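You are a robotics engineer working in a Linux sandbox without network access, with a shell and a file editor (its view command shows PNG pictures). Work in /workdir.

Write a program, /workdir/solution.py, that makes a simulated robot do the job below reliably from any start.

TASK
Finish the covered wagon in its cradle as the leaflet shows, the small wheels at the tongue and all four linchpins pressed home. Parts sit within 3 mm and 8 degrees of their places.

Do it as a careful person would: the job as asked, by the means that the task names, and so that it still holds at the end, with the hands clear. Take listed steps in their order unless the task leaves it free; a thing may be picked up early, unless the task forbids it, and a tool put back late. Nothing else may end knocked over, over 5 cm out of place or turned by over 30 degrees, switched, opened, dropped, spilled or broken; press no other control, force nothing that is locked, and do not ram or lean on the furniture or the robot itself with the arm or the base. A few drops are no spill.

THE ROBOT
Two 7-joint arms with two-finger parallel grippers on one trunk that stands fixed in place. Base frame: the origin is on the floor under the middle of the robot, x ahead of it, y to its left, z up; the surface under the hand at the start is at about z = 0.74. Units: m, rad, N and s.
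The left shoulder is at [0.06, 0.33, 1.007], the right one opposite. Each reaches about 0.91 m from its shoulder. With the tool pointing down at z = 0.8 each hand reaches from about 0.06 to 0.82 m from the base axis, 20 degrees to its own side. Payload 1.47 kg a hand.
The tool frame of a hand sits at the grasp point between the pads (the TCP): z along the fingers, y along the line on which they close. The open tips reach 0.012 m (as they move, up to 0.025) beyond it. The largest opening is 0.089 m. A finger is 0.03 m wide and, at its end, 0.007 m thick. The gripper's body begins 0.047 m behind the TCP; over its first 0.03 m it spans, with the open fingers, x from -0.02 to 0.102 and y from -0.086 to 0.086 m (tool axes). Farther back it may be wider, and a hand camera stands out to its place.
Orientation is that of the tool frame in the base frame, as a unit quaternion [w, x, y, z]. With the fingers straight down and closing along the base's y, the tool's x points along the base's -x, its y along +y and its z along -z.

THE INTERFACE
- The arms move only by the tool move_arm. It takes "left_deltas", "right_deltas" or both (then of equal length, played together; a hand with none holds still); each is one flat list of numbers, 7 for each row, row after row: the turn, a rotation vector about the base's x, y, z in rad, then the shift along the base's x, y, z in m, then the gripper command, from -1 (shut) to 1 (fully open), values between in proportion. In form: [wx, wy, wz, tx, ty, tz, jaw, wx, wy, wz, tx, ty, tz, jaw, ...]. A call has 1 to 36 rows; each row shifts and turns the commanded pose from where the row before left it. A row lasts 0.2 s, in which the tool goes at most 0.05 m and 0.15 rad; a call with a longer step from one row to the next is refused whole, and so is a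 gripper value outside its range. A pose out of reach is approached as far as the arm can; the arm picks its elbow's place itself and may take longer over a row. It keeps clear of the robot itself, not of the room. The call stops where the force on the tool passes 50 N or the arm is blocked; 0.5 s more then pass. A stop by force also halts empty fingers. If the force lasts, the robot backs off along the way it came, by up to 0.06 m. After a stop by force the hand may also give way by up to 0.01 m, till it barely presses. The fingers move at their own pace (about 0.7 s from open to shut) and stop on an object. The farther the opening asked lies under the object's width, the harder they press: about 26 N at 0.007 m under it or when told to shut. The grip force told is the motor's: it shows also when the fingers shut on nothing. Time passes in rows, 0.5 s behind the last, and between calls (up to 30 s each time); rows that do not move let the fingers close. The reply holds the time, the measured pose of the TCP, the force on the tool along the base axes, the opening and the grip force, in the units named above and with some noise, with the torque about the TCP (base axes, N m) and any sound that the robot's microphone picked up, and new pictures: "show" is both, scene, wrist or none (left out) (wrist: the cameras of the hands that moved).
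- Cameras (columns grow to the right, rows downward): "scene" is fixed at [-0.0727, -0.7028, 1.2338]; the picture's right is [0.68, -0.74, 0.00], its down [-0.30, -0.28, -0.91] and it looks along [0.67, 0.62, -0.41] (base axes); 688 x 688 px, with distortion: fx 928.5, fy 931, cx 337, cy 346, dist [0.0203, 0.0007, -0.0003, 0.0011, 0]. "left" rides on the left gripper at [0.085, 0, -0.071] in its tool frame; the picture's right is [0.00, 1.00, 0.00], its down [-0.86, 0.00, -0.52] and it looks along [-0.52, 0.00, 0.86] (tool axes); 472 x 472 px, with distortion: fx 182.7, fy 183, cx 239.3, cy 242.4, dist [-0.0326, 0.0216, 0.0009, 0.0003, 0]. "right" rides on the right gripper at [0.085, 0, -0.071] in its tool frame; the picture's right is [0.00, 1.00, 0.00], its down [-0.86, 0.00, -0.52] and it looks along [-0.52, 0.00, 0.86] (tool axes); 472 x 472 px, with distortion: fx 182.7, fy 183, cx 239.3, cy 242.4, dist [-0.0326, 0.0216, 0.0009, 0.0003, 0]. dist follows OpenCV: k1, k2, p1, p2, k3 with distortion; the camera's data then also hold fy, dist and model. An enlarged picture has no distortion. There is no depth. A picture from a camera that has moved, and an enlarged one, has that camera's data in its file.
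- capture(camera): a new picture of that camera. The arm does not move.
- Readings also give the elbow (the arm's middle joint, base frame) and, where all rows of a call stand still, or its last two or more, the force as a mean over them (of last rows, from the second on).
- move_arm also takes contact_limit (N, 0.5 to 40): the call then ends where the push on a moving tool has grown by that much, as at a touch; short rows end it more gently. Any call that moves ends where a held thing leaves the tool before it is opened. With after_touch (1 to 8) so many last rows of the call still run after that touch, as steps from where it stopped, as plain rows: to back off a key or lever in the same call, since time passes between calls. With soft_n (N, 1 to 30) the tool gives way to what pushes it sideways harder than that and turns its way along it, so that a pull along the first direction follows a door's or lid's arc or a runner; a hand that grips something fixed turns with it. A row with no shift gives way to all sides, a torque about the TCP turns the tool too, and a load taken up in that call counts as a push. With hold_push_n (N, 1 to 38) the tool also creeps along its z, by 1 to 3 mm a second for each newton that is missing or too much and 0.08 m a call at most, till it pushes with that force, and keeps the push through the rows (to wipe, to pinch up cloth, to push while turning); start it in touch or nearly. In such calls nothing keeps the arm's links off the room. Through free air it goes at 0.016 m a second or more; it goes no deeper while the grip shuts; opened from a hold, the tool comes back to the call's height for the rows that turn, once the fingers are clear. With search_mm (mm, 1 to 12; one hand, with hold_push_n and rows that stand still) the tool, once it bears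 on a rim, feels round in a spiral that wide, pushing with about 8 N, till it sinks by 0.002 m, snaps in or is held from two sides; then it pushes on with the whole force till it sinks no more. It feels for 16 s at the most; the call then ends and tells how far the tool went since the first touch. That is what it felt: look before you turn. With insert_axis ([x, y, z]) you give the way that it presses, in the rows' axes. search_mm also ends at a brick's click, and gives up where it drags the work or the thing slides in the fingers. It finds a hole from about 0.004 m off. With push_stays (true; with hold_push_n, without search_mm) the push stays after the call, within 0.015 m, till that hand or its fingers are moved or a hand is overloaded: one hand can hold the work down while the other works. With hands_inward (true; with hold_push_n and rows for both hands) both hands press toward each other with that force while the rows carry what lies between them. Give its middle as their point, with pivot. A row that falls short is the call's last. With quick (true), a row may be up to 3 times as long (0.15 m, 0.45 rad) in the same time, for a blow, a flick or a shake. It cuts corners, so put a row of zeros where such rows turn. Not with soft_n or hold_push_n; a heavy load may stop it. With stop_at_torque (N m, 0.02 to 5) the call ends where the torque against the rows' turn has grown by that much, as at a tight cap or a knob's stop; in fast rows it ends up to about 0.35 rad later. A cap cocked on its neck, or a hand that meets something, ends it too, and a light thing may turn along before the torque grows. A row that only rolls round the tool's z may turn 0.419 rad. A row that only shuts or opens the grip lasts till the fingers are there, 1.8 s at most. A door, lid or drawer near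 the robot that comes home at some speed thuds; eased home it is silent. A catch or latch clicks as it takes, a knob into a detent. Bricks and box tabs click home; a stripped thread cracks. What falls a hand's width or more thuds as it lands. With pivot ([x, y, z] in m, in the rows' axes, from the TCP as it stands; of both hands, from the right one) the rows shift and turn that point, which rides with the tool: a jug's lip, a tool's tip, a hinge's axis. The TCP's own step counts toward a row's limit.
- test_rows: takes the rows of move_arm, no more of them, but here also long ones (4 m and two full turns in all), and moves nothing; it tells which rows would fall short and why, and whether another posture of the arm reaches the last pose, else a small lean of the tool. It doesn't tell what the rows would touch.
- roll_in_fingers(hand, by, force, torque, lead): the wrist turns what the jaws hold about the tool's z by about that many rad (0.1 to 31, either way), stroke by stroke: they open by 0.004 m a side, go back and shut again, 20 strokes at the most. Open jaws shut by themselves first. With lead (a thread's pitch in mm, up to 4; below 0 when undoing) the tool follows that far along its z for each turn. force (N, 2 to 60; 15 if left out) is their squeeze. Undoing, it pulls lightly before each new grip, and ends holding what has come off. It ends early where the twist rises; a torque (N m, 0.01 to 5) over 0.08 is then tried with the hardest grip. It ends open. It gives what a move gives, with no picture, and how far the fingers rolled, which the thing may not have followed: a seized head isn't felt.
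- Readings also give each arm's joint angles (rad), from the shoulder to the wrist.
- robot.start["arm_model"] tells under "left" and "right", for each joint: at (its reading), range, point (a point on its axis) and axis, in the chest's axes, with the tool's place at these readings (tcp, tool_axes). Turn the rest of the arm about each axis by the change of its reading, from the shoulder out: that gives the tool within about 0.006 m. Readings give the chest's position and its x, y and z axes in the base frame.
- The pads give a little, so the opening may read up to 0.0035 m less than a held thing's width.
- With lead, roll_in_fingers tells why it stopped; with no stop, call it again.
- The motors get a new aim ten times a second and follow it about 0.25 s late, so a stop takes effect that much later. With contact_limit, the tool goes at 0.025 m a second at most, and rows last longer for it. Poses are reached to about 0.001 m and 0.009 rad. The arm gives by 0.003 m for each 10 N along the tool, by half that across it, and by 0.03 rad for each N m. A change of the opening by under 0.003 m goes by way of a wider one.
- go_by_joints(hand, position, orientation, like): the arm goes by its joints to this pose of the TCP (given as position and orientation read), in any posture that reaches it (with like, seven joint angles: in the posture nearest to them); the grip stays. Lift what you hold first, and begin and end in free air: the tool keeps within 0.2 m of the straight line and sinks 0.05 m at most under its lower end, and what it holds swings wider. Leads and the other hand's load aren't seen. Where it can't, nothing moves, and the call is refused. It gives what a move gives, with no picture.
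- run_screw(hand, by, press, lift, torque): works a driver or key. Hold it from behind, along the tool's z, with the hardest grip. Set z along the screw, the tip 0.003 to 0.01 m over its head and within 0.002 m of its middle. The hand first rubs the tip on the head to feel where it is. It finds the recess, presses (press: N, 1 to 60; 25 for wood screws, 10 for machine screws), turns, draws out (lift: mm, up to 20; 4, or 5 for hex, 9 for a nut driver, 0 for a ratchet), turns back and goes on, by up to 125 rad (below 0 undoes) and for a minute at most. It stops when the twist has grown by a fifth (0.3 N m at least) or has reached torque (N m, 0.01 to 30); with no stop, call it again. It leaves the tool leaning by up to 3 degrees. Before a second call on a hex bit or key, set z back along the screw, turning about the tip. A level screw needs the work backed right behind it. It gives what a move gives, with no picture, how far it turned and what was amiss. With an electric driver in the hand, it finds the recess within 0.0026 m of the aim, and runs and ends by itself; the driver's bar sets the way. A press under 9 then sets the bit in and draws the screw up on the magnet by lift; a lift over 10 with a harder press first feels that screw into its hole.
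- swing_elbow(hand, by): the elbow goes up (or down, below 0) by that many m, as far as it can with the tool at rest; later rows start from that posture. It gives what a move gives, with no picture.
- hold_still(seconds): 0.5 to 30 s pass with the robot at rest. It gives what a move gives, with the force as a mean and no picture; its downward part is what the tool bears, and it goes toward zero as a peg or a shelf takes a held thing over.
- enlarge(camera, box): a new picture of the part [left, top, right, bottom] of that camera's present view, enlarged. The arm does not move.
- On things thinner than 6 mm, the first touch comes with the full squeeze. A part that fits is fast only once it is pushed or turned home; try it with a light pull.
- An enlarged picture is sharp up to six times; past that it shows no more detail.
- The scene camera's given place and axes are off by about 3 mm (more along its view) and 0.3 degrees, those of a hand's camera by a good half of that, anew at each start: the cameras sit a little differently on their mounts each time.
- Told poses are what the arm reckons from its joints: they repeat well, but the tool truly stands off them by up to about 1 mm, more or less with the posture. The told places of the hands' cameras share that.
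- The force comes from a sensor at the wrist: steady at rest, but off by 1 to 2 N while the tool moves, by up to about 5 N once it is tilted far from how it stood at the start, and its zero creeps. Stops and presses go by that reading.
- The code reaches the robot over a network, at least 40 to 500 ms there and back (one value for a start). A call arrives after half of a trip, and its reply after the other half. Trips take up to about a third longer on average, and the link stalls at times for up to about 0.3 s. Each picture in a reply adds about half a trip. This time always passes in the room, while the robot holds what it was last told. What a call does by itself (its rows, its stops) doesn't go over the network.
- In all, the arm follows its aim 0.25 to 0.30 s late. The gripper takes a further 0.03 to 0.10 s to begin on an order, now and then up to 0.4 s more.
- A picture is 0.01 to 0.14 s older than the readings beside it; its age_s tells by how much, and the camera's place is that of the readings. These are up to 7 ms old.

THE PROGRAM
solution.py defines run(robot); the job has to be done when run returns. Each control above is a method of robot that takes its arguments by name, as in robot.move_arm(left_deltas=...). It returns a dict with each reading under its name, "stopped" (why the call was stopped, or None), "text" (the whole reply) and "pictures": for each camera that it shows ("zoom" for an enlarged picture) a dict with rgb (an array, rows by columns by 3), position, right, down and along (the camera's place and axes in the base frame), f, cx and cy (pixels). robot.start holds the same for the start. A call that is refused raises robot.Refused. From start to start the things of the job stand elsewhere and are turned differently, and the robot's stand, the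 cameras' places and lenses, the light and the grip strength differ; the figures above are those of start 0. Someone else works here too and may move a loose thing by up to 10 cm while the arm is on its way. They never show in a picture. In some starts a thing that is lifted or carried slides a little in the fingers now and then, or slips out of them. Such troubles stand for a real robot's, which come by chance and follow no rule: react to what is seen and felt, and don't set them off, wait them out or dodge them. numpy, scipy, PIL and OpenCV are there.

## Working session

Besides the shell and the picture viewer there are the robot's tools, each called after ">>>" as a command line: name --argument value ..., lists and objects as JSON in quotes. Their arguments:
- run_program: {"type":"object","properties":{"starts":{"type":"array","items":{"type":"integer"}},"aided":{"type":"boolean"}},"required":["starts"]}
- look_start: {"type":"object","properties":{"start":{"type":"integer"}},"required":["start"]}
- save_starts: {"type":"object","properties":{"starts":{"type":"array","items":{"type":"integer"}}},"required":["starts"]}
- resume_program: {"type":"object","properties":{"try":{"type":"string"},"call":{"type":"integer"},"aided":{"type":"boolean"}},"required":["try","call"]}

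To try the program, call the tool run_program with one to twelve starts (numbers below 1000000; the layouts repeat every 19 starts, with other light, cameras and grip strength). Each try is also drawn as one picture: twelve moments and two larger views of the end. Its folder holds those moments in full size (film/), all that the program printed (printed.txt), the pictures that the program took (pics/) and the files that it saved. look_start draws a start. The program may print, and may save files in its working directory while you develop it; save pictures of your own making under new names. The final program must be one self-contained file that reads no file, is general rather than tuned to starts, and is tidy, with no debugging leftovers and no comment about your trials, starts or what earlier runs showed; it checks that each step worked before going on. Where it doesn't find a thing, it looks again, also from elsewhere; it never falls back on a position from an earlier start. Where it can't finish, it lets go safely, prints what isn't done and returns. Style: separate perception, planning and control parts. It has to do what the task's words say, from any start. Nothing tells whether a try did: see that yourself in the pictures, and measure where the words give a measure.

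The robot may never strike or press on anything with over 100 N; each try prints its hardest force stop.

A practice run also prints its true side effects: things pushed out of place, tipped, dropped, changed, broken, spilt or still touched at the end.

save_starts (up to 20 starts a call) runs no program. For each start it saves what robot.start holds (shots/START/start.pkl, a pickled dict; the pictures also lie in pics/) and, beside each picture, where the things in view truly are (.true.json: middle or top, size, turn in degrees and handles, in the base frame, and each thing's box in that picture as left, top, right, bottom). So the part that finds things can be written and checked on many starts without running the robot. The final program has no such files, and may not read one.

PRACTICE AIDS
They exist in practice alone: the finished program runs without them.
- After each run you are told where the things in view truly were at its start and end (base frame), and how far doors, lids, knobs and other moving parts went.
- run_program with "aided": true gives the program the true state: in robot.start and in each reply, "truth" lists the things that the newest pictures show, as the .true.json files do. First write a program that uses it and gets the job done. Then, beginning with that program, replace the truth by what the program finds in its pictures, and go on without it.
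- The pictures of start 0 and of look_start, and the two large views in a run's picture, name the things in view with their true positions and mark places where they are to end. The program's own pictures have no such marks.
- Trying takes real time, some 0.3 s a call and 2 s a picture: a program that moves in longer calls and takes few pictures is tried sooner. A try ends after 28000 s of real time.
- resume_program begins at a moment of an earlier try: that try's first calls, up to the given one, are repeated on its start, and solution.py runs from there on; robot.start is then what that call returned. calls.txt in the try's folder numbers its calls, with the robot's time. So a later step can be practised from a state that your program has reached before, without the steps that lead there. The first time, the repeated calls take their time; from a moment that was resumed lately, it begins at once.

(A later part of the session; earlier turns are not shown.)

```bash
cd /workdir; cat src/d_planning.py
```

```text
# ======================================================================================
# Planning
# ======================================================================================

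CARRY = TABLE + 0.06       # the hand and its load travel above this height
STEEPEST = 70 * DEG        # lean of the tool from straight down
STEEPEST_CANT = 24 * DEG   # slope of the line on which the fingers close
EYE = np.array([0.085, 0, -0.071])      # about where the camera rides on the tool
PICK_GAP, RELEASE_GAP = 0.005, 0.002      # from each pad to the part
LEAD = 0.003               # a part waits this far before its hole or peg
DROPS = (0.0015, 0.005, 0.01)      # a part is let go as low over the bench as the fingers allow
DOWN = frame(np.diag([-1, 1, -1]))


def looking(position, heading=0.0, lean=0.0):
    """Tool pose with the fingers down, or leaning ahead, and the camera looking along the heading."""
    return shift(position) @ turn(heading * EZ) @ turn(-lean * EY) @ DOWN


def withdrawn(tools, length):
    """Tool poses drawn back from what the fingers enclose: as nearly upward as the pads' plane allows."""
    closing = tools[..., :3, 1]
    poses = tools.copy()
    poses[..., :3, 3] += length * unit(EZ - closing * closing[..., 2:])
    return poses


@functools.lru_cache(maxsize=256)
def gripper_points(opening):
    """Points on the edges of the fingers and knuckles, and on the rest of the gripper."""
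    solids = hand_solids(opening)
    fingers, knuckles = Shape(finger_solids(opening), spacing=0.004), Shape(solids[:2], spacing=0.008)
    return np.vstack([fingers.points, fingers.corners, knuckles.points]), cloud(solids[2:], 0.018)


def outline(opening, grasp=None):
    """Points on the gripper and on what it holds, in the tool's frame."""
    load = [apply(grasp.held[0], grasp.kind.points)] if grasp else []
    return np.vstack([*gripper_points(round(opening, 3)), *load])


class Relief:
    """Height of the things on the bench. What stays over it can come and go straight from above."""

    CELL = 0.0005

    def __init__(self, cradle, things):
        self.origin = cradle[:2, 3] + (-0.35, -0.7)
        self.heights = np.full((1600, 2800), TABLE, np.float32)
        self.sides = cradle[1, 3] + np.array(BENCH[1])
        first, last = ((self.sides - self.origin[1]) / self.CELL).astype(int)
        self.heights[:, :first] = self.heights[:, last:] = 2 * TABLE
        self.grown = {}
        for shape, pose in things:
            for corners, planes in zip(shape.solids, shape.planes):
                self._draw(apply(pose, corners), planes @ inverse(pose))

    def _draw(self, corners, planes):
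        cells = (corners[:, :2] - self.origin) / self.CELL
        low = np.clip(cells.min(0), 0, self.heights.shape).astype(int)
        high = np.clip(cells.max(0) + 2, 0, self.heights.shape).astype(int)
        if (high <= low).any():
            return
        inside = np.zeros(high - low, np.uint8)
        cv2.fillConvexPoly(inside, cv2.convexHull(np.round(cells - low).astype(np.int32)[:, ::-1].copy()), 1)
        x, y = (self.origin[k] + np.arange(low[k], high[k]) * self.CELL for k in (0, 1))
        top = np.full(inside.shape, corners[:, 2].max())
        for a, b, c, d in planes[planes[:, 2] > 0.1]:
            top = np.minimum(top, -(a * x[:, None] + b * y + d) / c)
        patch = self.heights[low[0]:high[0], low[1]:high[1]]
        np.maximum(patch, top, out=patch, where=inside > 0)

    def height(self, points, margin):
        """The greatest height within the margin of each point."""
        if margin not in self.grown:
            step = max(1, int(margin / self.CELL / 5))
            coarse = cv2.dilate(self.heights, np.ones((step, step), np.uint8))[::step, ::step]
            size = 2 * round(margin / self.CELL / step) + 1
            disc = cv2.getStructuringElement(cv2.MORPH_ELLIPSE, (size, size))
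            self.grown[margin] = cv2.dilate(np.ascontiguousarray(coarse), disc), step * self.CELL
        heights, cell = self.grown[margin]
        i, j = (np.clip((points[..., k] - self.origin[k]) / cell + 0.5, 0, heights.shape[k] - 1).astype(int)
                for k in (0, 1))
        return heights[i, j]

    def clearance(self, points, margin):
        """How far each set of points could sink before it comes within the margin of something."""
        return (points[..., 2] - self.height(points, margin)).min(-1)

    def over(self, start, goal, points):
        """Poses that take the points up, over all that lies between, and down to the goal."""
        path = np.array([blend(start, goal, part) for part in np.linspace(0, 1, 15)])
        top = (path[:, 2, 3] + np.clip(0.006 - self.clearance(apply(path, points), 0.006), 0, 0.2)).max()
        return [shift((top - pose[2, 3]) * EZ) @ pose for pose in (start, goal)] + [goal]

    def in_sight(self, eyes, point):
        """Which of the eyes see the point over the things."""
        rays = point + unit(eyes - point)[:, None] * np.linspace(0.008, 0.09, 40)[:, None]
        return self.clearance(rays, 0) > 0

    def flat_spots(self, cradle, radius):
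        """Points where there is level ground all round."""
        x, y = np.meshgrid(np.arange(-0.18, 0.13, 0.01), np.arange(-0.48, 0.49, 0.01))
        spots = apply(cradle, np.c_[x.ravel(), y.ravel(), 0 * x.ravel()])
        rim = lathe([(r * radius / MM, 0) for r in (0.4, 0.7, 1)], sides=16)
        heights = self.height(spots[:, None] + rim, 0.01)
        spots[:, 2] = heights.max(1)
        level = np.abs(self.height(spots[:, None] + rim, 0) - spots[:, 2:]).max(1) < 0.001
        return spots[level & (spots[:, 2] < TABLE + BOARD_THICKNESS + 0.001) & (np.abs(y.ravel()) > 0.1)]

    def raised(self, pose, points):
        """The pose lifted to where the points are free to travel."""
        placed = apply(pose, points)
        rise = max(0, CARRY - placed[:, 2].min(), min(0.2, 0.025 - self.clearance(placed, 0.02)))
        return shift(rise * EZ) @ pose


class Arm:
    """Kinematics of one arm, for many postures at once."""

    TWISTS = (0.0, -0.8, 0.8)      # settings of the spare third joint

    def __init__(self, start, name):
        model = start["arm_model"][name]
        chest = frame(np.transpose(start["chest axes"]), start["chest position"])
        self.rest, self.limits = np.array(model["at"]), np.array(model["range"])
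        self.points = apply(chest, model["point"])
        self.axes = unit(model["axis"] @ chest[:3, :3].T)
        self.tool = chest @ frame(Rotation.from_matrix(np.transpose(model["tool_axes"])).as_matrix(), model["tcp"])
        self.screws = np.zeros((7, 4, 4))
        for screw, point, axis in zip(self.screws, self.points, self.axes):
            screw[:3, :3], screw[:3, 3] = np.cross(np.eye(3), axis), np.cross(point, axis)

    def chain(self, joints):
        """Tool poses, and a point and the direction of each joint's axis."""
        pose = np.tile(np.eye(4), (len(joints), 1, 1))
        points, axes = [], []
        for point, axis, screw, by in zip(self.points, self.axes, self.screws, (joints - self.rest).T):
            points.append(pose[:, :3, :3] @ point + pose[:, :3, 3])
            axes.append(pose[:, :3, :3] @ axis)
            by = by[:, None, None]
            pose = pose @ (np.eye(4) + np.sin(by) * screw + (1 - np.cos(by)) * (screw @ screw))
        return pose @ self.tool, np.stack(points, 1), np.stack(axes, 1)

    def seeds(self, poses, twist):
        ahead = poses[:, :3, 3] - 0.25 * poses[:, :3, 2] - self.points[0]
        joints = np.tile([0, 0.1, twist, 1.6, 0, 1.3, 0], (len(poses), 1))
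        joints[:, 0] = np.arctan2(ahead[:, 1], ahead[:, 0]) * self.axes[0, 2] - twist
        return joints

    def solve(self, poses, joints):
        """Joints that reach the poses, found from the given ones, and whether they do."""
        joints = joints.copy()
        for _ in range(25):
            tool, points, axes = self.chain(joints)
            error = np.hstack([(poses - tool)[:, :3, 3], 0.25 * (poses - tool)[:, :3, 2]])
            if np.abs(error).max() < 1e-5:
                break
            rates = np.dstack([np.cross(axes, tool[:, None, :3, 3] - points),
                               0.25 * np.cross(axes, tool[:, None, :3, 2])])
            rates[:, (2, 6)] = 0
            step = np.linalg.solve(rates @ rates.swapaxes(1, 2) + 2e-4 * np.eye(7), rates @ error[..., None])[..., 0]
            joints += step / np.maximum(1, 2.5 * np.abs(step).max(1, keepdims=True))
        now, wanted = tool[:, :3, 0], poses[:, :3, 0]
        joints[:, 6] += np.arctan2((np.cross(now, wanted) * axes[:, 6]).sum(1), (now * wanted).sum(1))
        joints[:, 6] = (joints[:, 6] + np.pi) % (2 * np.pi) - np.pi
        return joints, np.abs(error).max(1) < 0.001

    def strain(self, joints):
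        """A cost that grows toward the joints' limits and toward postures that move badly."""
        tool, points, axes = self.chain(joints)
        rates = np.dstack([np.cross(axes, tool[:, None, :3, 3] - points), 0.25 * axes])
        agility = np.linalg.svd(rates, compute_uv=False)[:, -1]
        room = np.minimum(joints - self.limits[:, 0], self.limits[:, 1] - joints).min(1)
        cost = 3 * np.maximum(0, 0.6 - room) + 30 * np.maximum(0, 0.08 - agility) + 0.3 * np.abs(joints[:, 2])
        return np.where((room > 0.12) & (agility > 0.026), cost, np.inf)

    def links(self, joints):
        """Points along the forearm, from the elbow to the wrist, and then down the tool."""
        tool, points, _ = self.chain(joints)
        forearm = np.linspace(points[:, 3], points[:, 5], 6, axis=1)
        return np.hstack([forearm, apply(tool, np.array([[0, 0, -0.2], [0, 0, -0.1], [0.04, 0, -0.04]]))])


class Space:
    """What one arm may do among the things on the bench and beside the other, resting arm."""

    def __init__(self, arm, relief, other_links):
        self.arm, self.relief, self.other_links = arm, relief, other_links

    def room(self, joints):
        """How much the arm's links have to spare in each posture."""
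        links = self.arm.links(joints)
        forearm = links[:, :6]
        beside = np.minimum(forearm[..., 1] - self.relief.sides[0], self.relief.sides[1] - forearm[..., 1])
        return np.min([self.relief.clearance(forearm, 0.07) - 0.075,
                       (beside - np.linspace(0.125, 0.08, 6)).min(1),
                       np.linalg.norm(links[:, 5:, :2] - self.arm.points[0, :2], axis=2).min(1) - 0.17,
                       np.linalg.norm(links[:, :, None] - self.other_links, axis=3).min((1, 2)) - 0.17], axis=0)

    def postures(self, poses, rises=0.0):
        """The best joints for each pose raised by its rise, such that the arm can also sink to it; and their cost."""
        count = len(self.arm.TWISTS)
        above = poses.copy()
        above[:, 2, 3] += rises
        joints = np.vstack([self.arm.seeds(poses, twist) for twist in self.arm.TWISTS])
        cost = np.zeros(len(joints))
        for level in (poses, above):
            joints, reached = self.arm.solve(np.tile(level, (count, 1, 1)), joints)
            room = self.room(joints)
            cost = np.maximum(cost, np.where(reached & (room > 0), self.arm.strain(joints), np.inf)
                              + 20 * np.maximum(0, 0.03 - room))
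        best = cost.reshape(count, -1).argmin(0) * len(poses) + np.arange(len(poses))
        return joints[best], cost[best]

    def can_glide(self, joints, start, *goals):
        """Whether the arm can pass at ease from its posture through some near poses."""
        if distance(start[:3, 3], goals[0][:3, 3]) > 0.15 or np.linalg.norm(rotation_between(start, goals[0])) > 0.5:
            return False
        ends, reached = self.arm.solve(np.array(goals), np.tile(joints, (len(goals), 1)))
        return bool(reached.all() and np.abs(ends - joints).max() < 1 and self.room(ends).min() > 0
                    and self.arm.strain(ends).max() < self.postures(goals[-1][None], Planner.RISE)[1][0] + 0.7)

    def route(self, start, goal, points, retreat):
        """Postures to pass through, the goal last, that keep the arm and the points on its tool clear.

        The retreat is a posture high above the bench that may serve as one of them.
        """
        def spare(postures):
            path = np.vstack([np.linspace(a, b, 16) for a, b in zip(postures, postures[1:])])
            clear = self.relief.clearance(apply(self.arm.chain(path)[0], points), 0.012) - 0.012
            return np.minimum(clear, self.room(path) + 0.015)

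        routes = [[start, goal]]
        middle = (start + goal) / 2
        for rise, back in ((0.05, 0), (0.12, 0.05), (0.2, 0.12)):
            poses = shift((-back, 0, rise)) @ self.arm.chain(np.array([start, middle, goal]))[0]
            (first, between, last), reached = self.arm.solve(poses, np.array([start, middle, goal]))
            if reached.all():
                routes += [[start, between, goal], [start, first, between, last, goal],
                           [start, first, retreat, last, goal]]
        routes.append([start, retreat, goal])
        for postures in routes:
            spares = spare(postures)
            if spares.min() >= min(0, spares[0], spares[-1]) - 0.002:
                return postures[1:]
        return None


class Grasps:
    """Ways to hold a kind of part: its poses in the tool's frame, its widths there, and their costs."""

    SIDES = np.array([0, -4, 4, -7, 7, -9, 9, -10.5, 10.5, -12, 12, -13.5, 13.5]) * MM
    DEPTHS = np.array([3, 4.5, 6.5, 9, 13]) * MM

    def __init__(self, kind, held, widths, costs, groups):
        """The grasps of one group differ only by a small shift."""
        self.kind, self.held, self.widths, self.costs, self.groups = kind, held, widths, costs, groups

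    def __getitem__(self, index):
        return Grasps(self.kind, self.held[index], self.widths[index], self.costs[index], self.groups[index])

    @classmethod
    def single(cls, kind, held, width):
        return cls(kind, held[None], np.array([width]), np.zeros(1), np.zeros(1, int))

    @classmethod
    @functools.lru_cache(maxsize=None)
    def every(cls, kind):
        sides = cls.SIDES if kind.is_round else cls.SIDES[[0, 3, 4]]
        offsets = np.array([(side, 0, -depth) for side in sides for depth in cls.DEPTHS])
        signs = (1,) if kind.is_round else (1, -1)
        rows = []
        ways = itertools.product(kind.grips, signs, np.arange(0, 360, 7.5) * DEG)
        for group, ((axis, width, contact), sign, pitch) in enumerate(ways):
            tip, centre = fingertip(width), contact.mean(0)
            ahead = np.roll(axis, 1)
            held = turn(pitch * EY) @ frame([ahead, sign * axis, np.cross(ahead, sign * axis)]) @ shift(-centre)
            held = np.array([shift(offset + tip * EZ) @ held for offset in offsets])
            points = apply(held, contact)
            inside = np.minimum(0.014 - np.abs(points[..., 0]), tip - 0.0014 - points[..., 2])
            cover = ramp(inside, -0.0005, 0.0005).mean(1)
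            costs = (6 * (1 - cover) + 2 * ramp(inside, 0.005, 0).mean(1) + 30 * np.abs(offsets[:, 0])
                     + 60 * np.linalg.norm(np.cross(centre - kind.shape.middle, axis)))
            x, y, z = np.moveaxis(apply(held, kind.points), 2, 0)
            pinched = (np.abs(y) > width / 2 + 0.001) & (np.abs(x) < 0.0175) & (z < tip + 0.0015)
            fits = (cover > 0.4) & (z.min(1) > -0.04) & ~pinched.any(1)
            rows += [(pose, width, cost, group) for pose, cost in zip(held[fits], costs[fits])]
        return cls(kind, *(np.array(column) for column in zip(*rows)))

    @classmethod
    def pushing(cls, kind):
        """Ways to push a part home: the shut fingertips on a pin's head, or a finger on either side of a hub."""
        held = []
        if kind is PIN:
            width = 0.0
            for pitch in np.arange(-3, 4) * 7.5 * DEG:
                tip = fingertip(width) + 0.0042 * abs(np.sin(pitch))
                held.append(shift(tip * EZ) @ turn(pitch * EY) @ DOWN @ turn(np.pi / 2 * EZ) @ shift(-0.027 * EZ))
        else:
            width = 0.016
            for side, (pitch, depth) in itertools.product((-1, 1), ((0, 0.006), (15 * DEG, 0), (30 * DEG, 0))):
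                facing = frame([side * EZ, side * EX, EY])
                corner = (-side * 0.016, 0, fingertip(width) - depth)
                held.append(shift(corner) @ turn(side * pitch * EY) @ facing @ shift(-0.007 * EZ))
        count = len(held)
        return cls(kind, np.array(held), np.full(count, width), np.zeros(count), np.arange(count))


class Move:
    """A carry of a part by one hand: to the wagon, where it is let go short of home, or to a perch on the bench."""

    def __init__(self, cost, part, hand, grasp, pick):
        self.cost, self.part, self.hand, self.grasp, self.pick = cost, part, hand, grasp, pick
        self.short, self.perch = 0.0, None


def cheapest(moves):
    return min((move for move in moves if move and np.isfinite(move.cost)), key=lambda move: move.cost, default=None)


class Planner:
    """Chooses grasps that serve both where a part lies and where it has to go."""

    TIERS = ((0.004, 0.003, 0), (0.0025, 0.002, 1), (0.0012, 0.0012, 3))      # room beside, room below, cost
    RISE = 0.06

    def __init__(self, bench, relief, spaces):
        """The relief leaves the part out. The spaces are those of the hands, in the order of preference."""
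        self.bench, self.relief, self.spaces = bench, relief, spaces

    def _crowding(self, tools, width, gap):
        """The cost of the narrowness round the gripper at each tool pose."""
        fingers, rest = gripper_points(round(width + 2 * gap, 3))
        tips = np.vstack([*finger_solids(width), *finger_solids(width + 2 * gap)])
        fingers = np.vstack([fingers, tips])
        costs = np.full(len(tools), np.inf)
        passed = np.flatnonzero(self.relief.clearance(apply(tools, tips), 0.0012) > 0.0012)
        for chunk in np.array_split(passed, len(passed) // 2000 + 1):
            chunk = chunk[self.relief.clearance(apply(tools[chunk], rest), 0.012) > 0.005]
            placed = apply(tools[chunk], fingers)
            for beside, below, cost in self.TIERS:
                clear = self.relief.clearance(placed, beside) > below
                costs[chunk[clear]] = cost
                chunk, placed = chunk[~clear], placed[~clear]
        return costs

    def options(self, grasps, pose, gap=PICK_GAP, entry=None):
        """For each hand, the cost and the best tool pose of each grasp on a part in this pose.

        The entry is the shift from this pose to where the part starts onto the wagon.
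        """
        count = len(grasps.kind.twins)
        tools = ((pose @ grasps.kind.twins)[None] @ inverse(grasps.held)[:, None]).reshape(-1, 4, 4)
        lean, cant = np.arccos(np.clip(-tools[:, 2, 2], -1, 1)), np.arcsin(np.minimum(1, np.abs(tools[:, 2, 1])))
        allowed = (lean < STEEPEST) & (cant < STEEPEST_CANT)
        costs = np.where(allowed, 2 * lean ** 2 + 5 * cant, np.inf)
        for width in np.unique(grasps.widths):
            chosen = np.flatnonzero(allowed & (np.repeat(grasps.widths, count) == width))
            crowding = self._crowding(tools[chosen], width, gap)
            canted = cant[chosen] > 3 * DEG
            crowding[canted] = np.maximum(crowding[canted], self._crowding(withdrawn(tools[chosen[canted]], 0.02), width, gap))
            if entry is not None and np.hypot(*entry[:2]) > 0.003:
                crowding = np.maximum(crowding, self._crowding(shift(entry) @ tools[chosen], width, gap))
            costs[chosen] += crowding
        chosen = np.flatnonzero(np.isfinite(costs))
        groups = (grasps.groups[:, None] * count + np.arange(count)).ravel()[chosen]
        _, first, member = np.unique(groups, return_index=True, return_inverse=True)
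        samples = tools[chosen[first]]
        results = {}
        for rank, (hand, space) in enumerate(self.spaces.items()):
            total = costs.copy()
            if len(chosen):
                extra = space.postures(samples, self.RISE)[1] + 0.3 * rank
                if entry is not None:
                    extra += 1.5 * ~self.relief.in_sight(apply(samples, EYE[None])[:, 0], pose[:3, 3] + entry)
                total[chosen] += extra[member]
            best = total.reshape(-1, count).argmin(1) + count * np.arange(len(grasps.held))
            results[hand] = total[best], tools[best]
        return results

    def nearest(self, grasp, pose, tool, gap):
        """The tool pose for a single grasp on a part in this pose that is turned least from a given one.

        None if it is turned much or too crowded.
        """
        tools = pose @ grasp.kind.twins @ inverse(grasp.held[0])
        cosines = (np.einsum("nij,ij->n", tools[:, :3, :3], tool[:3, :3]) - 1) / 2
        best = tools[cosines.argmax()]
        usable = cosines.max() > np.cos(20 * DEG) and np.isfinite(self._crowding(best[None], grasp.widths[0], gap)[0])
        return best if usable else None

    def onto(self, grasps, place, short):
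        """The options for putting the part on the wagon."""
        entry = -self.bench.wagon[:3, :3] @ place.way * (place.stroke - short + LEAD)
        return self.options(grasps, self.bench.wagon @ place.before(short), RELEASE_GAP, entry)

    def push(self, place, short):
        """The best way to push a part home; its pick is the tool pose at the end of the push."""
        pushes = Grasps.pushing(place.kind)
        entry = -self.bench.wagon[:3, :3] @ place.way * (short + LEAD)
        options = self.options(pushes, self.bench.wagon @ place.pose, 0, entry)
        return self._carry(None, pushes, options, options)

    def _carry(self, part, grasps, starts, ends):
        """The cheapest move between two sets of options, or None."""
        moves = []
        for hand in self.spaces if len(grasps.held) else ():
            costs = grasps.costs + starts[hand][0] + ends[hand][0]
            best = costs.argmin()
            moves.append(Move(costs[best], part, hand, grasps[[best]], starts[hand][1][best]))
        return cheapest(moves)

    @staticmethod
    def _usable(grasps, options):
        """The grasps that some hand can use, with their options."""
        usable = np.flatnonzero(np.isfinite([costs for costs, _ in options.values()]).any(0))
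        return grasps[usable], {hand: (costs[usable], tools[usable]) for hand, (costs, tools) in options.items()}

    def direct(self, part, place):
        """The best move of the part to its place, or None."""
        every = Grasps.every(part.kind)
        grasps, starts = self._usable(every, self.options(every, part.pose))
        moves = []
        for extra, short in enumerate(place.shorts if len(grasps.held) else ()):
            move = self._carry(part, grasps, starts, self.onto(grasps, place, short))
            if move:
                move.cost, move.short = move.cost + 2 * extra, short
                moves.append(move)
        return cheapest(moves)

    def perches(self, kind, near, drop, ups):
        """Poses in which a part could be let go, this high over some free spots near a point."""
        spots, cradle = [], self.bench.cradle
        home = (near + (0.5, 0, TABLE)) / 2
        for room in (0.03, 0.015, 0.005):
            for spot in sorted(self.relief.flat_spots(cradle, kind.shape.radius + room), key=lambda s: distance(s, home)):
                if len(spots) < 3 and all(distance(spot, other) > 0.12 for other in spots):
                    spots.append(spot)
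        poses = []
        for spot, up, heading in itertools.product(spots, ups, np.arange(0, 360, 45) * DEG):
            pose = kind.resting(up, spot + drop * EZ, heading)
            if all(distance(pose[:3, 3], other[:3, 3]) > 0.09 or kind.twist(pose, other) > 0.1 for other in poses):
                poses.append(pose)
        return poses

    def detour(self, part, place):
        """The best move to a perch from which the part can go to its place, or None."""
        every = Grasps.every(part.kind)
        first, starts = self._usable(every, self.options(every, part.pose))
        second, ends = self._usable(every, self.onto(every, place, place.shorts[-1]))
        moves = []
        for drop in DROPS if len(first.held) and len(second.held) else ():
            for pose in self.perches(part.kind, part.centre, drop, part.kind.steady):
                move = self._carry(part, first, starts, self.options(first, pose, RELEASE_GAP))
                onward = move and self._carry(part, second, self.options(second, shift(-drop * EZ) @ pose), ends)
                if onward:
                    move.cost, move.perch = move.cost + onward.cost, pose
                    moves.append(move)
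            if moves:
                break
        return cheapest(moves)

    def set_down(self, hand, grasp, part):
        """The tool pose in which to let go of a held part: where it came from, or else on some free spot."""
        kind = part.kind
        choices = itertools.chain([[shift(0.0005 * EZ) @ part.pose]],
                                  (self.perches(kind, part.centre, drop, ups)
                                   for ups in (kind.steady, kind.rests) for drop in DROPS))
        for poses in choices:
            options = [self.options(grasp, pose, RELEASE_GAP)[hand] for pose in poses]
            costs, tools = min(options, key=lambda option: option[0][0], default=([np.inf], None))
            if np.isfinite(costs[0]):
                return tools[0]
        return None
```

```bash
cd /workdir; cat src/c_perception.py; cat dev/rec.py
```

```text
# ======================================================================================
# Perception
# ======================================================================================

LEAST_MERIT = 0.36


def camera_pose(picture):
    axes = np.transpose([picture[key] for key in ("right", "down", "along")])
    return frame(Rotation.from_matrix(axes).as_matrix(), picture["position"])


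def ramp(value, low, high):
    return np.clip((value - low) / (high - low), 0, 1)


def paint_maps(rgb, white):
    """How much each pixel looks like each paint: 1 if it surely does, 0.5 if it may be that paint in shade."""
    light = np.log(np.minimum(rgb / white, 255 / white.max()) + 6).astype(np.float32)
    a, b, level = light[..., 0] - light[..., 1], light[..., 1] - light[..., 2], light.max(2)
    shade = 0.5 * ramp(level - np.percentile(level, 85), -1.1, -1.6)
    red = ramp(a - 1.5 * b, 0.2, 0.45)
    return {"red": np.maximum(red, shade),
            "yellow": ramp(b - a, 0.3, 0.5) * ramp(b, 0.45, 0.7) * ramp(a, -0.15, -0.05),
            "green": np.maximum(ramp(a, -0.08, -0.18) * ramp(b, -0.03, 0.07), 0.6 * shade),
            "blue": ramp(a + b, -0.25, -0.5) * ramp(b, -0.05, -0.15),
            "brown": np.maximum(ramp(a, 0.28, 0.38) * ramp(a - b, -0.13, -0.04) * (1 - red), shade),
            "tan": ramp(a + b, 0.15, 0.3) * ramp(a, 0.05, 0.12),
            "cream": ramp(a + 2 * b, 0.05, 0.14) * ramp(a, 0.17, 0.12) * ramp(a, -0.1, -0.03) * ramp(b, 0.5, 0.35)
            * ramp(shade, 0.3, 0)}


class View:
    """One picture of a hand's camera, with the gripper that stands in its way."""

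    def __init__(self, picture, tool, mount, opening, white):
        self.camera = tool @ mount
        self.eye, self.focal = self.camera[:3, 3], picture["f"]
        self.lens = np.array([[self.focal, 0, picture["cx"]], [0, self.focal, picture["cy"]], [0, 0, 1]])
        self.matrix = self.lens @ inverse(self.camera)[:3]
        self.gripper = (gripper_shape(round(opening, 4)), tool)
        self.rgb = cv2.GaussianBlur(picture["rgb"].astype(np.float32), (0, 0), 0.8)
        self.size, self.white = len(self.rgb), white
        gx, gy = (cv2.Scharr(self.rgb, -1, *order, scale=1 / 32) for order in ((1, 0), (0, 1)))
        level = cv2.dilate(self.rgb.max(2), np.ones((9, 9), np.uint8)) + 15
        self.structure = np.dstack([(a * b).mean(2) / level ** 2 for a, b in ((gx, gx), (gx, gy), (gy, gy))])

    def paints(self):
        return paint_maps(self.rgb, self.white)

    def project(self, points):
        """Pixels and depths of points."""
        seen = points @ self.matrix[:, :3].T + self.matrix[:, 3]
        depth = np.maximum(seen[..., 2], 1e-3)
        return seen[..., :2] / depth[..., None], depth

    def sample(self, image, points, outside):
        """The values of a map of this view where the rows of points show."""
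        pixels = self.project(np.atleast_2d(points))[0].astype(np.float32)
        pixels = pixels if pixels.ndim > 2 else pixels[None]
        return cv2.remap(image, pixels, None, cv2.INTER_LINEAR, borderValue=outside)

    def uncovered(self, screens):
        """A map that is 1 where neither the gripper nor a screen covers the picture."""
        free = np.ones((self.size, self.size), np.float32)
        for shape, pose in (self.gripper, *screens):
            for corners in shape.solids:
                pixels, depth = self.project(apply(pose, corners))
                if (depth > 0.01).sum() > 2:
                    hull = cv2.convexHull(pixels[depth > 0.01].clip(-9999, 9999).astype(np.int32))
                    cv2.fillConvexPoly(free, hull, 0)
        return cv2.erode(free, np.ones((7, 7), np.uint8))

    def shows(self, points, screens=()):
        """Which points lie in the picture and behind none of the screens, given as (shape, pose)."""
        pixels = self.project(points)[0]
        shown = ((pixels > 2) & (pixels < self.size - 3)).all(1)
        for shape, pose in screens:
            back = inverse(pose)
            shown[shown] = ~shape.hides(apply(back, points[shown]), apply(back, self.eye))
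        return shown

    def edge_strength(self, direction):
        """A map (0 to 1) of the edges whose normal has this direction."""
        c, s = np.cos(direction), np.sin(direction)
        across = self.structure @ np.float32([c * c, 2 * c * s, s * s])
        energy = np.maximum(0, across - 8 * (self.structure[..., 0] + self.structure[..., 2] - across))
        return (energy / (energy + 0.03 ** 2)) ** 2

    def crossings(self, pixels, normals, reach):
        """Offsets and strengths (0 to 1) of the edges that cross each line through a pixel along its normal."""
        steps = np.arange(-reach - 1, reach + 2)
        grid = (pixels[:, None] + steps[:, None] * normals[:, None]).astype(np.float32)
        xx, xy, yy = np.moveaxis(cv2.remap(self.structure, grid, None, cv2.INTER_LINEAR), 2, 0)
        across = xx * normals[:, :1] ** 2 + 2 * xy * normals[:, :1] * normals[:, 1:] + yy * normals[:, 1:] ** 2
        slope = np.sqrt(np.maximum(across, 0))
        before, here, after = slope[:, :-2], slope[:, 1:-1], slope[:, 2:]
        energy = np.maximum(0, across - 4 * (xx + yy - across))[:, 1:-1] * ((here >= before) & (here > after))
        nudge = np.clip((after - before) / np.maximum(4 * here - 2 * before - 2 * after, 1e-9), -0.5, 0.5)
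        return steps[1:-1] + nudge, energy / (energy + 0.03 ** 2)


class Edges:
    """The edges that a shape should show in a view, and the edges that the picture has near them."""

    def __init__(self, shape, pose, view, screens, reach):
        index = shape.edges_seen(apply(inverse(pose), view.eye))
        self.scale = view.focal / view.project(apply(pose, shape.middle))[1]
        stride = max(1, int(2 / (shape.spacing * self.scale)), len(index) // 900)
        index = index[::stride]
        if shape is not view.gripper[0]:
            screens = [*screens, view.gripper]
        self.index = index = index[view.shows(apply(pose, shape.points[index]), screens)]
        points = apply(pose, shape.points[index])
        self.pixels, depth = view.project(points)
        rates = (view.matrix[:2, :3] - self.pixels[:, :, None] * view.matrix[2, :3]) / depth[:, None, None]
        along = (rates @ (shape.tangents[index] @ pose[:3, :3].T)[:, :, None])[..., 0]
        self.normals = normals = unit(along[:, ::-1] * (1, -1))
        self.lengths = shape.weights[index] * shape.spacing * stride * np.linalg.norm(along, axis=1) / self.scale
        by_shift = (normals[:, None] @ rates)[:, 0]
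        self.rates = np.hstack([by_shift, np.cross(points - apply(pose, shape.middle), by_shift)])
        self.offsets = self.strengths = np.zeros((0, 1))
        if len(index) and reach:
            self.offsets, self.strengths = view.crossings(self.pixels, normals, int(min(reach * self.scale, 80)) + 2)

    def matches(self, motion, blur):
        """For each edge point after the motion: how well it is met, its miss, and the miss to be expected."""
        sigma = np.hypot(blur * self.scale, 0.6)
        misses = self.offsets - (self.rates @ motion)[:, None]
        votes = self.strengths ** 2 * np.exp(-0.5 * (misses / sigma) ** 2)
        return votes.max(1), (votes * misses).sum(1) / (votes.sum(1) + 1e-9), sigma


class Fit:
    """Where a shape was found: its pose, the share of its edges that were met, and their length."""

    def __init__(self, pose, support, length):
        self.pose, self.support, self.length = pose, support, length


def leeway(shifts, turns, axes=np.eye(3), pivot=(0, 0, 0)):
    """Stiffness that ties a fit to its first guess.

    The spreads (mm, degrees) hold along the given axes, for a pivot at this offset from the shape's middle.
    """
    spreads = np.r_[np.ones(3) * shifts * MM, np.ones(3) * turns * DEG]
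    lever = np.block([[axes.T, axes.T @ np.cross(pivot, np.eye(3))], [np.zeros((3, 3)), axes.T]])
    return lever.T @ np.diag(spreads ** -2.0) @ lever


def fit(shape, guess, views, stiffness, reach, finest, screens=(), start=None):
    """Moves a shape until its edges lie on those of the pictures, looking ever less far for them."""
    pose = guess if start is None else start
    levels = max(2, int(np.log(reach / finest) / np.log(1.7)) + 2)
    for blur in np.geomspace(reach, finest, levels):
        sets = [Edges(shape, pose, view, screens, 3 * blur) for view in views]
        middle = apply(pose, shape.middle)
        strayed = np.r_[middle - apply(guess, shape.middle), rotation_between(guess, pose)]
        motion = np.zeros(6)
        for _ in range(5):
            curvature, pull = stiffness.copy(), -stiffness @ (strayed + motion)
            for edges in sets:
                met, miss, sigma = edges.matches(motion, blur)
                weights = edges.lengths / 0.003 * met / sigma ** 2
                curvature += edges.rates.T @ (edges.rates * weights[:, None])
                pull += edges.rates.T @ (weights * miss)
            motion += np.linalg.solve(curvature, pull)
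        pose = shift(motion[:3]) @ turn_about(middle, motion[3:]) @ pose
    length = sum(edges.lengths.sum() for edges in sets)
    met = sum(edges.lengths @ edges.matches(motion, finest)[0] for edges in sets)
    return Fit(pose, met / max(length, 1e-6), length)


def camera_mount(view):
    """How the camera truly sits on the tool, from a view of the open fingers; and how well they were met."""
    shape, tool = view.gripper
    found = fit(shape, tool, [view], leeway(2, 0.15, pivot=view.eye - apply(tool, shape.middle)), 0.003, 0.0001)
    return inverse(found.pose) @ view.camera, found.support


def white_of(view):
    """The colour cast of a camera, from the grey bench ahead of its hand."""
    x, y = view.gripper[1][:2, 3]
    spots = np.array(list(itertools.product(x + np.linspace(0, 0.2, 40), y + np.linspace(-0.2, 0.3, 80), [TABLE])))
    rgb = view.sample(view.rgb, spots, 0)[0]
    rgb = rgb[(rgb.min(1) > 50) & (rgb.max(1) < 248) & (rgb.max(1) < 1.45 * rgb.min(1))]
    return np.median(rgb / rgb.mean(1, keepdims=True), axis=0) if len(rgb) > 20 else np.ones(3)


class Search:
    """Looks for things of one paint in several views: first for the paint itself, then for their edges."""

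    CELL = 0.004

    def __init__(self, paint, views, screens=(), covers=()):
        """Screens may stand before what is sought; whatever shows on covers is not looked at."""
        self.views, self.screens = views, list(screens)
        self.free = [view.uncovered(covers) for view in views]
        self.maps = [np.where(free > 0, view.paints[paint], np.float32(0.4)) for view, free in zip(views, self.free)]

    def spots(self, low, high, radius, count, ground=None):
        """The points of a region, over the ground, round which the views agree on most paint; the best first."""
        columns, rows = (np.subtract(high, low)[:2] / self.CELL).astype(int)
        heights = np.arange(low[2], high[2], 1.5 * self.CELL)
        votes, seen = np.zeros((2, len(heights), rows, columns), np.float32)
        for view, free, paint in zip(self.views, self.free, self.maps):
            layers = cv2.blur(np.dstack([ramp(paint, 0.5, 1), free]), (3, 3))
            for k, height in enumerate(heights):
                plane = np.array([[self.CELL, 0, low[0]], [0, self.CELL, low[1]], [0, 0, height], [0, 0, 1]])
                flat = cv2.warpPerspective(layers, view.matrix @ plane, (columns, rows),
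                                           flags=cv2.INTER_LINEAR | cv2.WARP_INVERSE_MAP)
                votes[k] += flat[..., 0]
                seen[k] += flat[..., 1]
        y, x = np.mgrid[:rows, :columns]
        if ground:
            votes *= heights[:, None, None] > ground.height(np.dstack([x, y]) * self.CELL + low[:2], 0.003) + 0.002
        votes = gaussian_filter(votes / (seen + 1), np.array([1 / 1.5, 1, 1]) * radius / 4 / self.CELL)
        best, spots = votes.max(0), []
        while len(spots) < count and best.max() > 0.02:
            j, i = np.unravel_index(best.argmax(), best.shape)
            spots.append(np.array([low[0] + i * self.CELL, low[1] + j * self.CELL, heights[votes[:, j, i].argmax()]]))
            best[np.hypot(x - i, y - j) * self.CELL < radius + self.CELL] = 0
        return spots

    def near(self, spot):
        """The views that show the spot, with their maps."""
        return [(view, paint) for view, free, paint in zip(self.views, self.free, self.maps)
                if view.sample(free, spot, 0).item() > 0.5]

    @staticmethod
    def coverage(points, poses, near):
        """The share of the points that show the paint, for each pose."""
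        placed = apply(poses, points)
        return np.mean([view.sample(paint, placed, 0.4).mean(1) for view, paint in near], axis=0)

    def slide(self, points, poses, near, step, level=False):
        """The poses shifted to where the points show most paint, and their coverage."""
        moves = np.array(list(itertools.product((0, -1, 1), (0, -1, 1), (0,) if level else (0, -1, 1))))
        for size in step * np.array([1, 1, 0.6, 0.35, 0.2]):
            tried = np.repeat(poses[:, None], len(moves), 1)
            tried[..., :3, 3] += size * moves
            scores = self.coverage(points, tried.reshape(-1, 4, 4), near).reshape(len(poses), -1)
            poses = tried[np.arange(len(poses)), scores.argmax(1)]
        return poses, scores.max(1)


def find_standing(shape, painted, search, region, radius, headings):
    """Fit of a thing that stands upright on the bench, from the points of it that show the paint sought."""
    middle = painted.mean(0)
    low, high = (np.r_[corner, TABLE + middle[2] + k * MM] for k, corner in enumerate(region))
    fits = []
    for spot in search.spots(low, high, radius, 2):
        poses = np.array([shift(spot) @ turn(heading * EZ) @ shift(-middle) for heading in headings])
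        poses, scores = search.slide(painted, poses, list(zip(search.views, search.maps)), radius / 4, level=True)
        fits += [fit(shape, pose, search.views, leeway((8, 8, 0.7), (0.2, 0.2, 5)), 0.005, 0.0005, search.screens)
                 for pose in poses[np.argsort(-scores)[:3]]]
    return max(fits, key=lambda found: found.support * found.length, default=Fit(None, 0, 0))


def find_wagon(views):
    return find_standing(BODY, BOX_RIM, Search("blue", views), ((0.3, -0.3), (0.85, 0.3)), 0.06,
                         np.arange(-24, 25, 4) * DEG)


def find_board(side, cradle, views):
    search = Search("tan", views, covers=[(BODY, cradle), (CRADLE, cradle)])
    region = cradle[:2, 3] + np.sort([(-0.15, side * 0.15), (0.1, side * 0.42)], axis=0)
    return find_standing(BOARDS[side], BOARD_FACE, search, region, 0.14, np.arange(-30, 31, 3) * DEG)


def find_leaflet(cradle, views):
    guesses = [cradle @ shift((x, y, 0)) @ turn(heading * DEG * EZ)
               for x in np.arange(0.14, 0.29, 0.025) for y in np.arange(-0.12, 0.07, 0.045) for heading in (-9, 0)]
    fits = [fit(LEAFLET, guess, views, leeway((20, 20, 1), (0.3, 0.3, 6)), 0.012, 0.003) for guess in guesses]
< truncated lines 278-311 >
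...* self.DIRECTIONS).astype(int) % self.DIRECTIONS
        return self._scores(layers, edges.pixels, edges.lengths)

    def paint_scores(self, points):
        return self._scores(-1, self.view.project(points)[0], np.ones(len(points)))


class PartSearch(Search):
    """Looks for the loose parts of one kind. The ground is the relief of all that they may lie on."""

    def __init__(self, kind, views, bench, ground):
        leaflet = [thing for thing in bench.furniture if thing[0] is LEAFLET]
        super().__init__(kind.paint, views, bench.things(loose=False), leaflet)
        self.kind, self.ground = kind, ground

    def merit(self, found, near):
        """How well a fit explains edges and paint; a part can neither hover nor sink into the bench."""
        points = apply(found.pose, self.kind.points)
        amiss = max(self.ground.clearance(points, 0.003), TABLE - points[:, 2].min())
        paint = self.coverage(self.kind.painted, found.pose[None], near).item()
        return np.sqrt(found.support * paint) * min(1, found.length / 0.05) - 0.3 * ramp(amiss, 0.003, 0.012)

    def guesses(self, spot, near):
        """The likeliest poses round a spot: every attitude is tried at every shift, against edges and paint."""
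        kind = self.kind
        poses = shift(spot) @ kind.attitudes
        moves = np.array(list(itertools.product(np.linspace(-0.7, 0.7, 21), repeat=3))) * kind.shape.radius
        scores, weights = np.zeros((len(poses), len(moves))), np.full((len(poses), 1), 0.1)
        for view, paint in near:
            patch = Patch(view, paint, spot, kind.shape.radius)
            offsets = patch.offsets(moves)
            for k, pose in enumerate(poses):
                edges = Edges(kind.shape, pose, view, self.screens, 0)
                weight = edges.lengths.sum() / kind.shape.radius
                table = patch.edge_scores(edges) + 0.5 * patch.paint_scores(apply(pose, kind.painted))
                scores[k] += weight * cv2.remap(table, offsets, None, cv2.INTER_LINEAR)[0]
                weights[k] += weight
        lowest = apply(poses, kind.shape.corners)[..., 2].min(1, keepdims=True) + moves[:, 2]
        scores = scores / weights - 0.5 * ramp(TABLE - lowest, 0.003, 0.012)
        poses[:, :3, 3] += moves[scores.argmax(1)]
        return poses[np.argsort(-scores.max(1))[:6]]

    def examine(self, spot, *known):
        """The best fit of the part near a spot, and its merit; poses known from before are tried as well."""
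        near = sorted(self.near(spot), key=lambda pair: distance(pair[0].eye, spot) / pair[0].focal)[:5]
        if not near:
            return None, 0
        shape, views = self.kind.shape, [view for view, _ in near]
        fits = [fit(shape, pose, views, leeway(4, 10), shape.radius / 12, 0.001, self.screens)
                for pose in (*known, *self.guesses(spot, near))]
        return max(((found, self.merit(found, near)) for found in fits), key=lambda pair: pair[1])

    def candidates(self, low, high, count):
        """Pairs of a merit and a part, for the likeliest spots of a region."""
        results = [self.examine(spot) for spot in self.spots(low, high, self.kind.shape.radius, count, self.ground)]
        return [(merit, Part(self.kind, found.pose)) for found, merit in results if merit > LEAST_MERIT]


def overlap(a, b):
    """Whether two parts would have to share space."""
    points = apply(inverse(a.pose) @ b.pose, b.kind.points)
    return distance(a.centre, b.centre) < 0.008 or (a.kind.shape.gap(points) < 0.001).mean() > 0.12


def hole_down(pose, views):
    """The pose of a barrel, turned over if the pictures show its hole at the other end."""
    spots = np.array(list(itertools.product(np.linspace(-8, 8, 33), repeat=2))) * MM
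    spots = np.c_[spots, 0 * spots[:, 0]][np.hypot(*spots.T) < 0.008]
    middle = np.hypot(*spots[:, :2].T) < 0.0045
    poses = [pose, turn_about(BARREL.centre(pose), np.pi * pose[:3, 0]) @ pose]
    evidence = [0, 0]
    for (k, end), view in itertools.product(enumerate(poses), views):
        facing = unit(end[:3, 3] - view.eye) @ end[:3, 2]
        if facing > 0.25 and view.shows(end[None, :3, 3], [view.gripper])[0]:
            light = view.sample(view.rgb, apply(end, spots), 0)[0, :, 0] + 6
            darkness = np.log(np.median(light) / np.percentile(light[middle], 20))
            evidence[k] += facing * np.log(np.median(light) / 6) * np.clip(darkness - 0.3, -0.3, 0.3)
    return poses[int(np.argmax(evidence))]


def find_parts(bench, ground, views):
    """The parts that are not on the wagon yet, as many of them as the views show."""
    low, high = (bench.cradle[:3, 3] + (*corner, z) for corner, z in zip(np.transpose(BENCH), (0.006, 0.135)))
    high[0] = low[0] + 0.56
    wanted = {kind: sum(place.kind is kind and place not in bench.mounted for place in PLACES) for kind in KINDS}
    candidates = []
    for kind in filter(wanted.get, KINDS):
        alike = sum(count for other, count in wanted.items() if other.paint == kind.paint)
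        candidates += PartSearch(kind, views, bench, ground).candidates(low - 0.04 * EX, high, alike + 3)
    known = [Part(place.kind, bench.wagon @ pose) for place, pose in bench.mounted.items()]
    parts = []
    doubts = {part: sum(other.kind is part.kind and distance(other.centre, part.centre) < 0.012
                        for other in bench.phantoms) for _, part in candidates}
    for _, part in sorted(candidates, key=lambda pair: 0.15 * doubts[pair[1]] - pair[0]):
        if wanted[part.kind] and not any(overlap(other, part) for other in known + parts):
            wanted[part.kind] -= 1
            part.pose = part.kind.levelled(part.pose, (22 if part.kind in (PIN, BARREL) else 7) * DEG)
            if part.kind is BARREL:
                part.pose = hole_down(part.pose, views)
            gap = ground.clearance(apply(part.pose, part.kind.points), 0)
            part.pose = shift(-gap * EZ) @ part.pose if abs(gap) < 0.005 else part.pose
            parts.append(part)
    return parts


def find_again(part, bench, ground, views):
    """The exact pose of a part from near, or None if it is not where it was."""
    kind = part.kind
    search = PartSearch(kind, views, bench, ground)
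    search.screens = bench.things(without=[part])
    found, merit = search.examine(part.centre, part.pose)
    if merit < LEAST_MERIT:
        return None
    pose = fit(kind.shape, found.pose, views, leeway(2, 4), 0.0012, 0.0002, search.screens).pose
    return kind.levelled(hole_down(pose, views) if kind is BARREL else pose, 3 * DEG)


def find_body(bench, views, screens=()):
    """The wagon's body from near; it may have shifted or tipped a little in its cradle."""
    screens = bench.things(without=[BODY]) + list(screens)
    return fit(BODY, bench.wagon, views, leeway((1.5, 1.5, 1), (1.5, 1, 0.7)), 0.002, 0.00015, screens)


def find_held(bench, kind, held, view):
    """The fit of a part in the fingers, which keep it in their plane but may have let it slide or turn."""
    tool, screens = view.gripper[1], bench.things(loose=False)
    guess, axes = tool @ held, tool[:3, :3]
    firm = fit(kind.shape, guess, [view], leeway((0.4, 0.15, 0.4), (1, 1.5, 1), axes), 0.001, 0.00012, screens)
    middle = kind.centre(guess)
    across = unit(np.cross(axes[:, 1], middle - view.eye))
    starts = [shift(slide * across) @ turn_about(middle, pitch * axes[:, 1]) @ guess
              for slide in (0, -0.0035, 0.0035, -0.007, 0.007, 0.011) for pitch in (0, -0.25, 0.25)]
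    loose = leeway((2, 0.2, 3), (2, 8, 2), axes)
    slid = max((fit(kind.shape, guess, [view], loose, 0.002, 0.00012, screens, start) for start in starts),
               key=lambda found: found.support)
    return slid if slid.support > 1.15 * firm.support + 0.03 else firm


def paint_share(kind, pose, views, screens):
    """How much of the part's paint the views show where it would be seen in this pose."""
    points = apply(pose, kind.painted)
    samples = [view.sample(view.paints[kind.paint], points, 0)[0][view.shows(points, [view.gripper, *screens])]
               for view in views]
    return sum(map(np.sum, samples)) / (sum(map(len, samples)) + 1)


def find_mounted(bench, place, views):
    """The fit of a part on its peg or in its hole, or None if there is none."""
    kind, screens = place.kind, bench.things(without=[place])
    stiffness = leeway(0.4 + 3 * np.abs(place.way), 2, bench.wagon[:3, :3])
    lengths = [place.remaining(bench.mounted.get(place, place.pose)), 0, 0.3 * place.stroke, 0.6 * place.stroke]
    found = max((fit(kind.shape, bench.wagon @ place.before(length), views, stiffness, 0.0015, 0.0002, screens)
                 for length in set(lengths)), key=lambda found: found.support)
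    return found if found.support > 0.18 and paint_share(kind, found.pose, views, screens) > 0.2 else None


# ---- development only: records every view and logs the steps ----
import pickle, time, inspect, traceback, builtins
np.set_printoptions(precision=1, suppress=True, linewidth=200, floatmode='fixed')
_log = open('log.txt', 'w', buffering=1); _t0 = time.time(); _G = dict(n=0, calls=0, truth={})
def log(*a): builtins.print(*a, file=_log)
def print(*a): builtins.print(*a); log('!!', *a)
def _d6(a, b, c=np.zeros(3), R=np.eye(3)):
    return str(R.T @ (apply(a, c) - apply(b, c)) * 1000) + str(R.T @ rotation_between(b, a) / DEG)
def _desc(T): return f"lean{angle(-T[:3,2],EZ)/DEG*np.sign(T[2,0]+1e-9):.0f} cant{np.arcsin(T[2,1])/DEG:.0f} cam{np.arctan2(T[1,0],T[0,0])/DEG:.0f}"
_view_init = View.__init__
def _recording(self, picture, tool, mount, opening, white):
    self.number = _G['n']; _G['n'] += 1
    pickle.dump(dict(picture=picture, mount=mount, tool=tool, opening=opening, white=white, by=[f.function for f in inspect.stack(0)[2:6]]), open(f"v{self.number:03d}.pkl", "wb"))
    _view_init(self, picture, tool, mount, opening, white)
View.__init__ = _recording
def _state(b):
    return dict(wagon=b.wagon, furniture=[([LEAFLET, BOARDS[-1], BOARDS[1]].index(s), p) for s, p in b.furniture], loose=[(KINDS.index(p.kind), p.pose) for p in b.loose], mounted={PLACES.index(k): v for k, v in b.mounted.items()})
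def _wrap(name, after, owner=None):
    f = getattr(owner, name) if owner else globals()[name]
    def g(*a, **k):
        r = f(*a, **k); after(r, *a, **k); return r
    setattr(owner, name, g) if owner else globals().__setitem__(name, g)
_cases = []
def _case(**k): _cases.append(k); pickle.dump(_cases, open('cases.pkl', 'wb'))
def _ns(views): return [v.number for v in views]
def _rel(p): return (p - _G['bench'].cradle[:3, 3]) * 1000
def a(r, bench, ground, views):
    _case(f='parts', bench=_state(bench), views=_ns(views), out=[(KINDS.index(p.kind), p.pose) for p in r])
    log('PARTS', _ns(views)[0], _ns(views)[-1], *[f"{p.kind.name[:2]}{_rel(p.centre).round().astype(int)}t{angle(p.pose[:3,2],EZ)/DEG:.0f}" for p in r])
_wrap('find_parts', a)
def a(r, self, spot, *known): _G['merit'] = r[1]
_wrap('examine', a, PartSearch)
def a(r, part, bench, ground, views):
    _case(f='again', bench=_state(bench), part=bench.loose.index(part), views=_ns(views), out=r)
    log('  again', _ns(views), f"m{_G['merit']:.2f}", None if r is None else _d6(r, part.pose, part.kind.shape.middle) + f' low{(part.kind.lowest(r)-TABLE)*1e3:.1f} tw{part.kind.twist(r,part.pose)/DEG:.0f}')
_wrap('find_again', a)
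def a(r, bench, views, screens=()):
    _case(f='body', bench=_state(bench), views=_ns(views), screens=[([k.shape for k in KINDS].index(s), p) for s, p in screens], out=r.pose)
    log('  body', _ns(views), f's{r.support:.2f} L{r.length*1e3:.0f}', _d6(r.pose, _G['C'], 0.06 * EZ), f"#{_G['calls']}")
_wrap('find_body', a)
def a(r, bench, kind, held, view):
    T = view.gripper[1]; _case(f='held', bench=_state(bench), kind=KINDS.index(kind), held=held, views=[view.number], out=r.pose)
    log('  held', view.number, f's{r.support:.2f} L{r.length*1e3:.0f}', _d6(r.pose, T @ held, kind.shape.middle, T[:3, :3]))
_wrap('find_held', a)
def a(r, kind, pose, views, screens): _G['paint'] = r
_wrap('paint_share', a)
def a(r, bench, place, views):
    _case(f='mounted', bench=_state(bench), place=PLACES.index(place), views=_ns(views), out=r and r.pose)
    if r: log('  mounted', place.name, _ns(views)[0], f"s{r.support:.2f} p{_G['paint']:.2f} L{r.length*1e3:.0f}", _d6(r.pose, bench.wagon @ place.pose, place.kind.shape.middle))
    elif place in bench.mounted: log('  MISSING', place.name, _ns(views), _G.get('paint'))
_wrap('find_mounted', a)
def a(r, view): log('calib', view.number, f's{r[1]:.2f}', _d6(inverse(view.camera) @ view.gripper[1] @ r[0], np.eye(4)))
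_wrap('camera_mount', a)
def a(r, self, hands, bench): _G['bench'] = bench; _G['C'] = bench.cradle; log('cradle', bench.cradle[:3, 3] * 1000)
_wrap('__init__', a, Pilot)
def a(m, self, place):
    log(f"{place.name} [call {_G['calls']}, {time.time()-_t0:.0f}s] {m.hand.name} c{m.cost:.1f} short{m.short*1e3:.0f} {'PERCH ' if m.perch is not None else ''}{_desc(m.pick)} held", apply(m.grasp.held[0], m.part.kind.shape.middle) * 1000, 'at', _rel(m.part.centre))
_wrap('choose', a, Assembler)
_follow = Hand.follow
def follow(self, *poses, **k):
    try: _follow(self, *poses, **k)
    finally:
        f = inspect.currentframe().f_back
        if f.f_code.co_name in ('feed', 'push_home') and 'left' in f.f_locals and 'step' not in k:
            L = f.f_locals; F = self.force - L['zero']; p = -F @ L['way']
            _log.write(f" {(L['goal']-self.pose)[:3,3]@L['way']*1e3:.1f}:{p:.1f}/{np.linalg.norm(F+p*L['way']):.1f}" + (f"a{np.linalg.norm(L['astray'])*1e3:.1f}" if L.get('depth', 1) < 0.002 else '') + ('SNAP' if self.snapped else ''))
        elif self.snapped: log('  snap in', f.f_code.co_name)
Hand.follow = follow
def a(r, self, hand, place, goal, way, short): log('', r, _desc(goal), 'off', (hand.pose - goal)[:3, 3] * 1000)
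_wrap('feed', a, Assembler)
_run = run
def run(robot):
    class Counting:
        def __getattr__(s, n):
            v = getattr(robot, n)
            if n in ('start', 'Refused'): return v
            def g(**k):
                _G['calls'] += 1; t = time.time(); r = v(**k); T = _G.setdefault('T', {}).setdefault(n, [0, 0, 0]); T[0] += 1; T[1] += time.time() - t
                if 'time_s' in r: T[2] += r['time_s'] - _G.get('sim', 0); _G['sim'] = r['time_s']
                
                if r.get('stopped'): log('  STOP', _G['calls'], n, r['stopped'])
                for line in r['text'].split('\n'):
                    if 'heard' in line and 'snap' not in line: log('  ', _G['calls'], line)
                return r
            return g
    try: _run(Counting())
    except BaseException: log(traceback.format_exc()); builtins.print(traceback.format_exc()[-400:])
    log('END', _G['calls'], round(time.time() - _t0), 'cpu', round(time.process_time()), {k: np.round(v).tolist() for k, v in _G['T'].items()})
```

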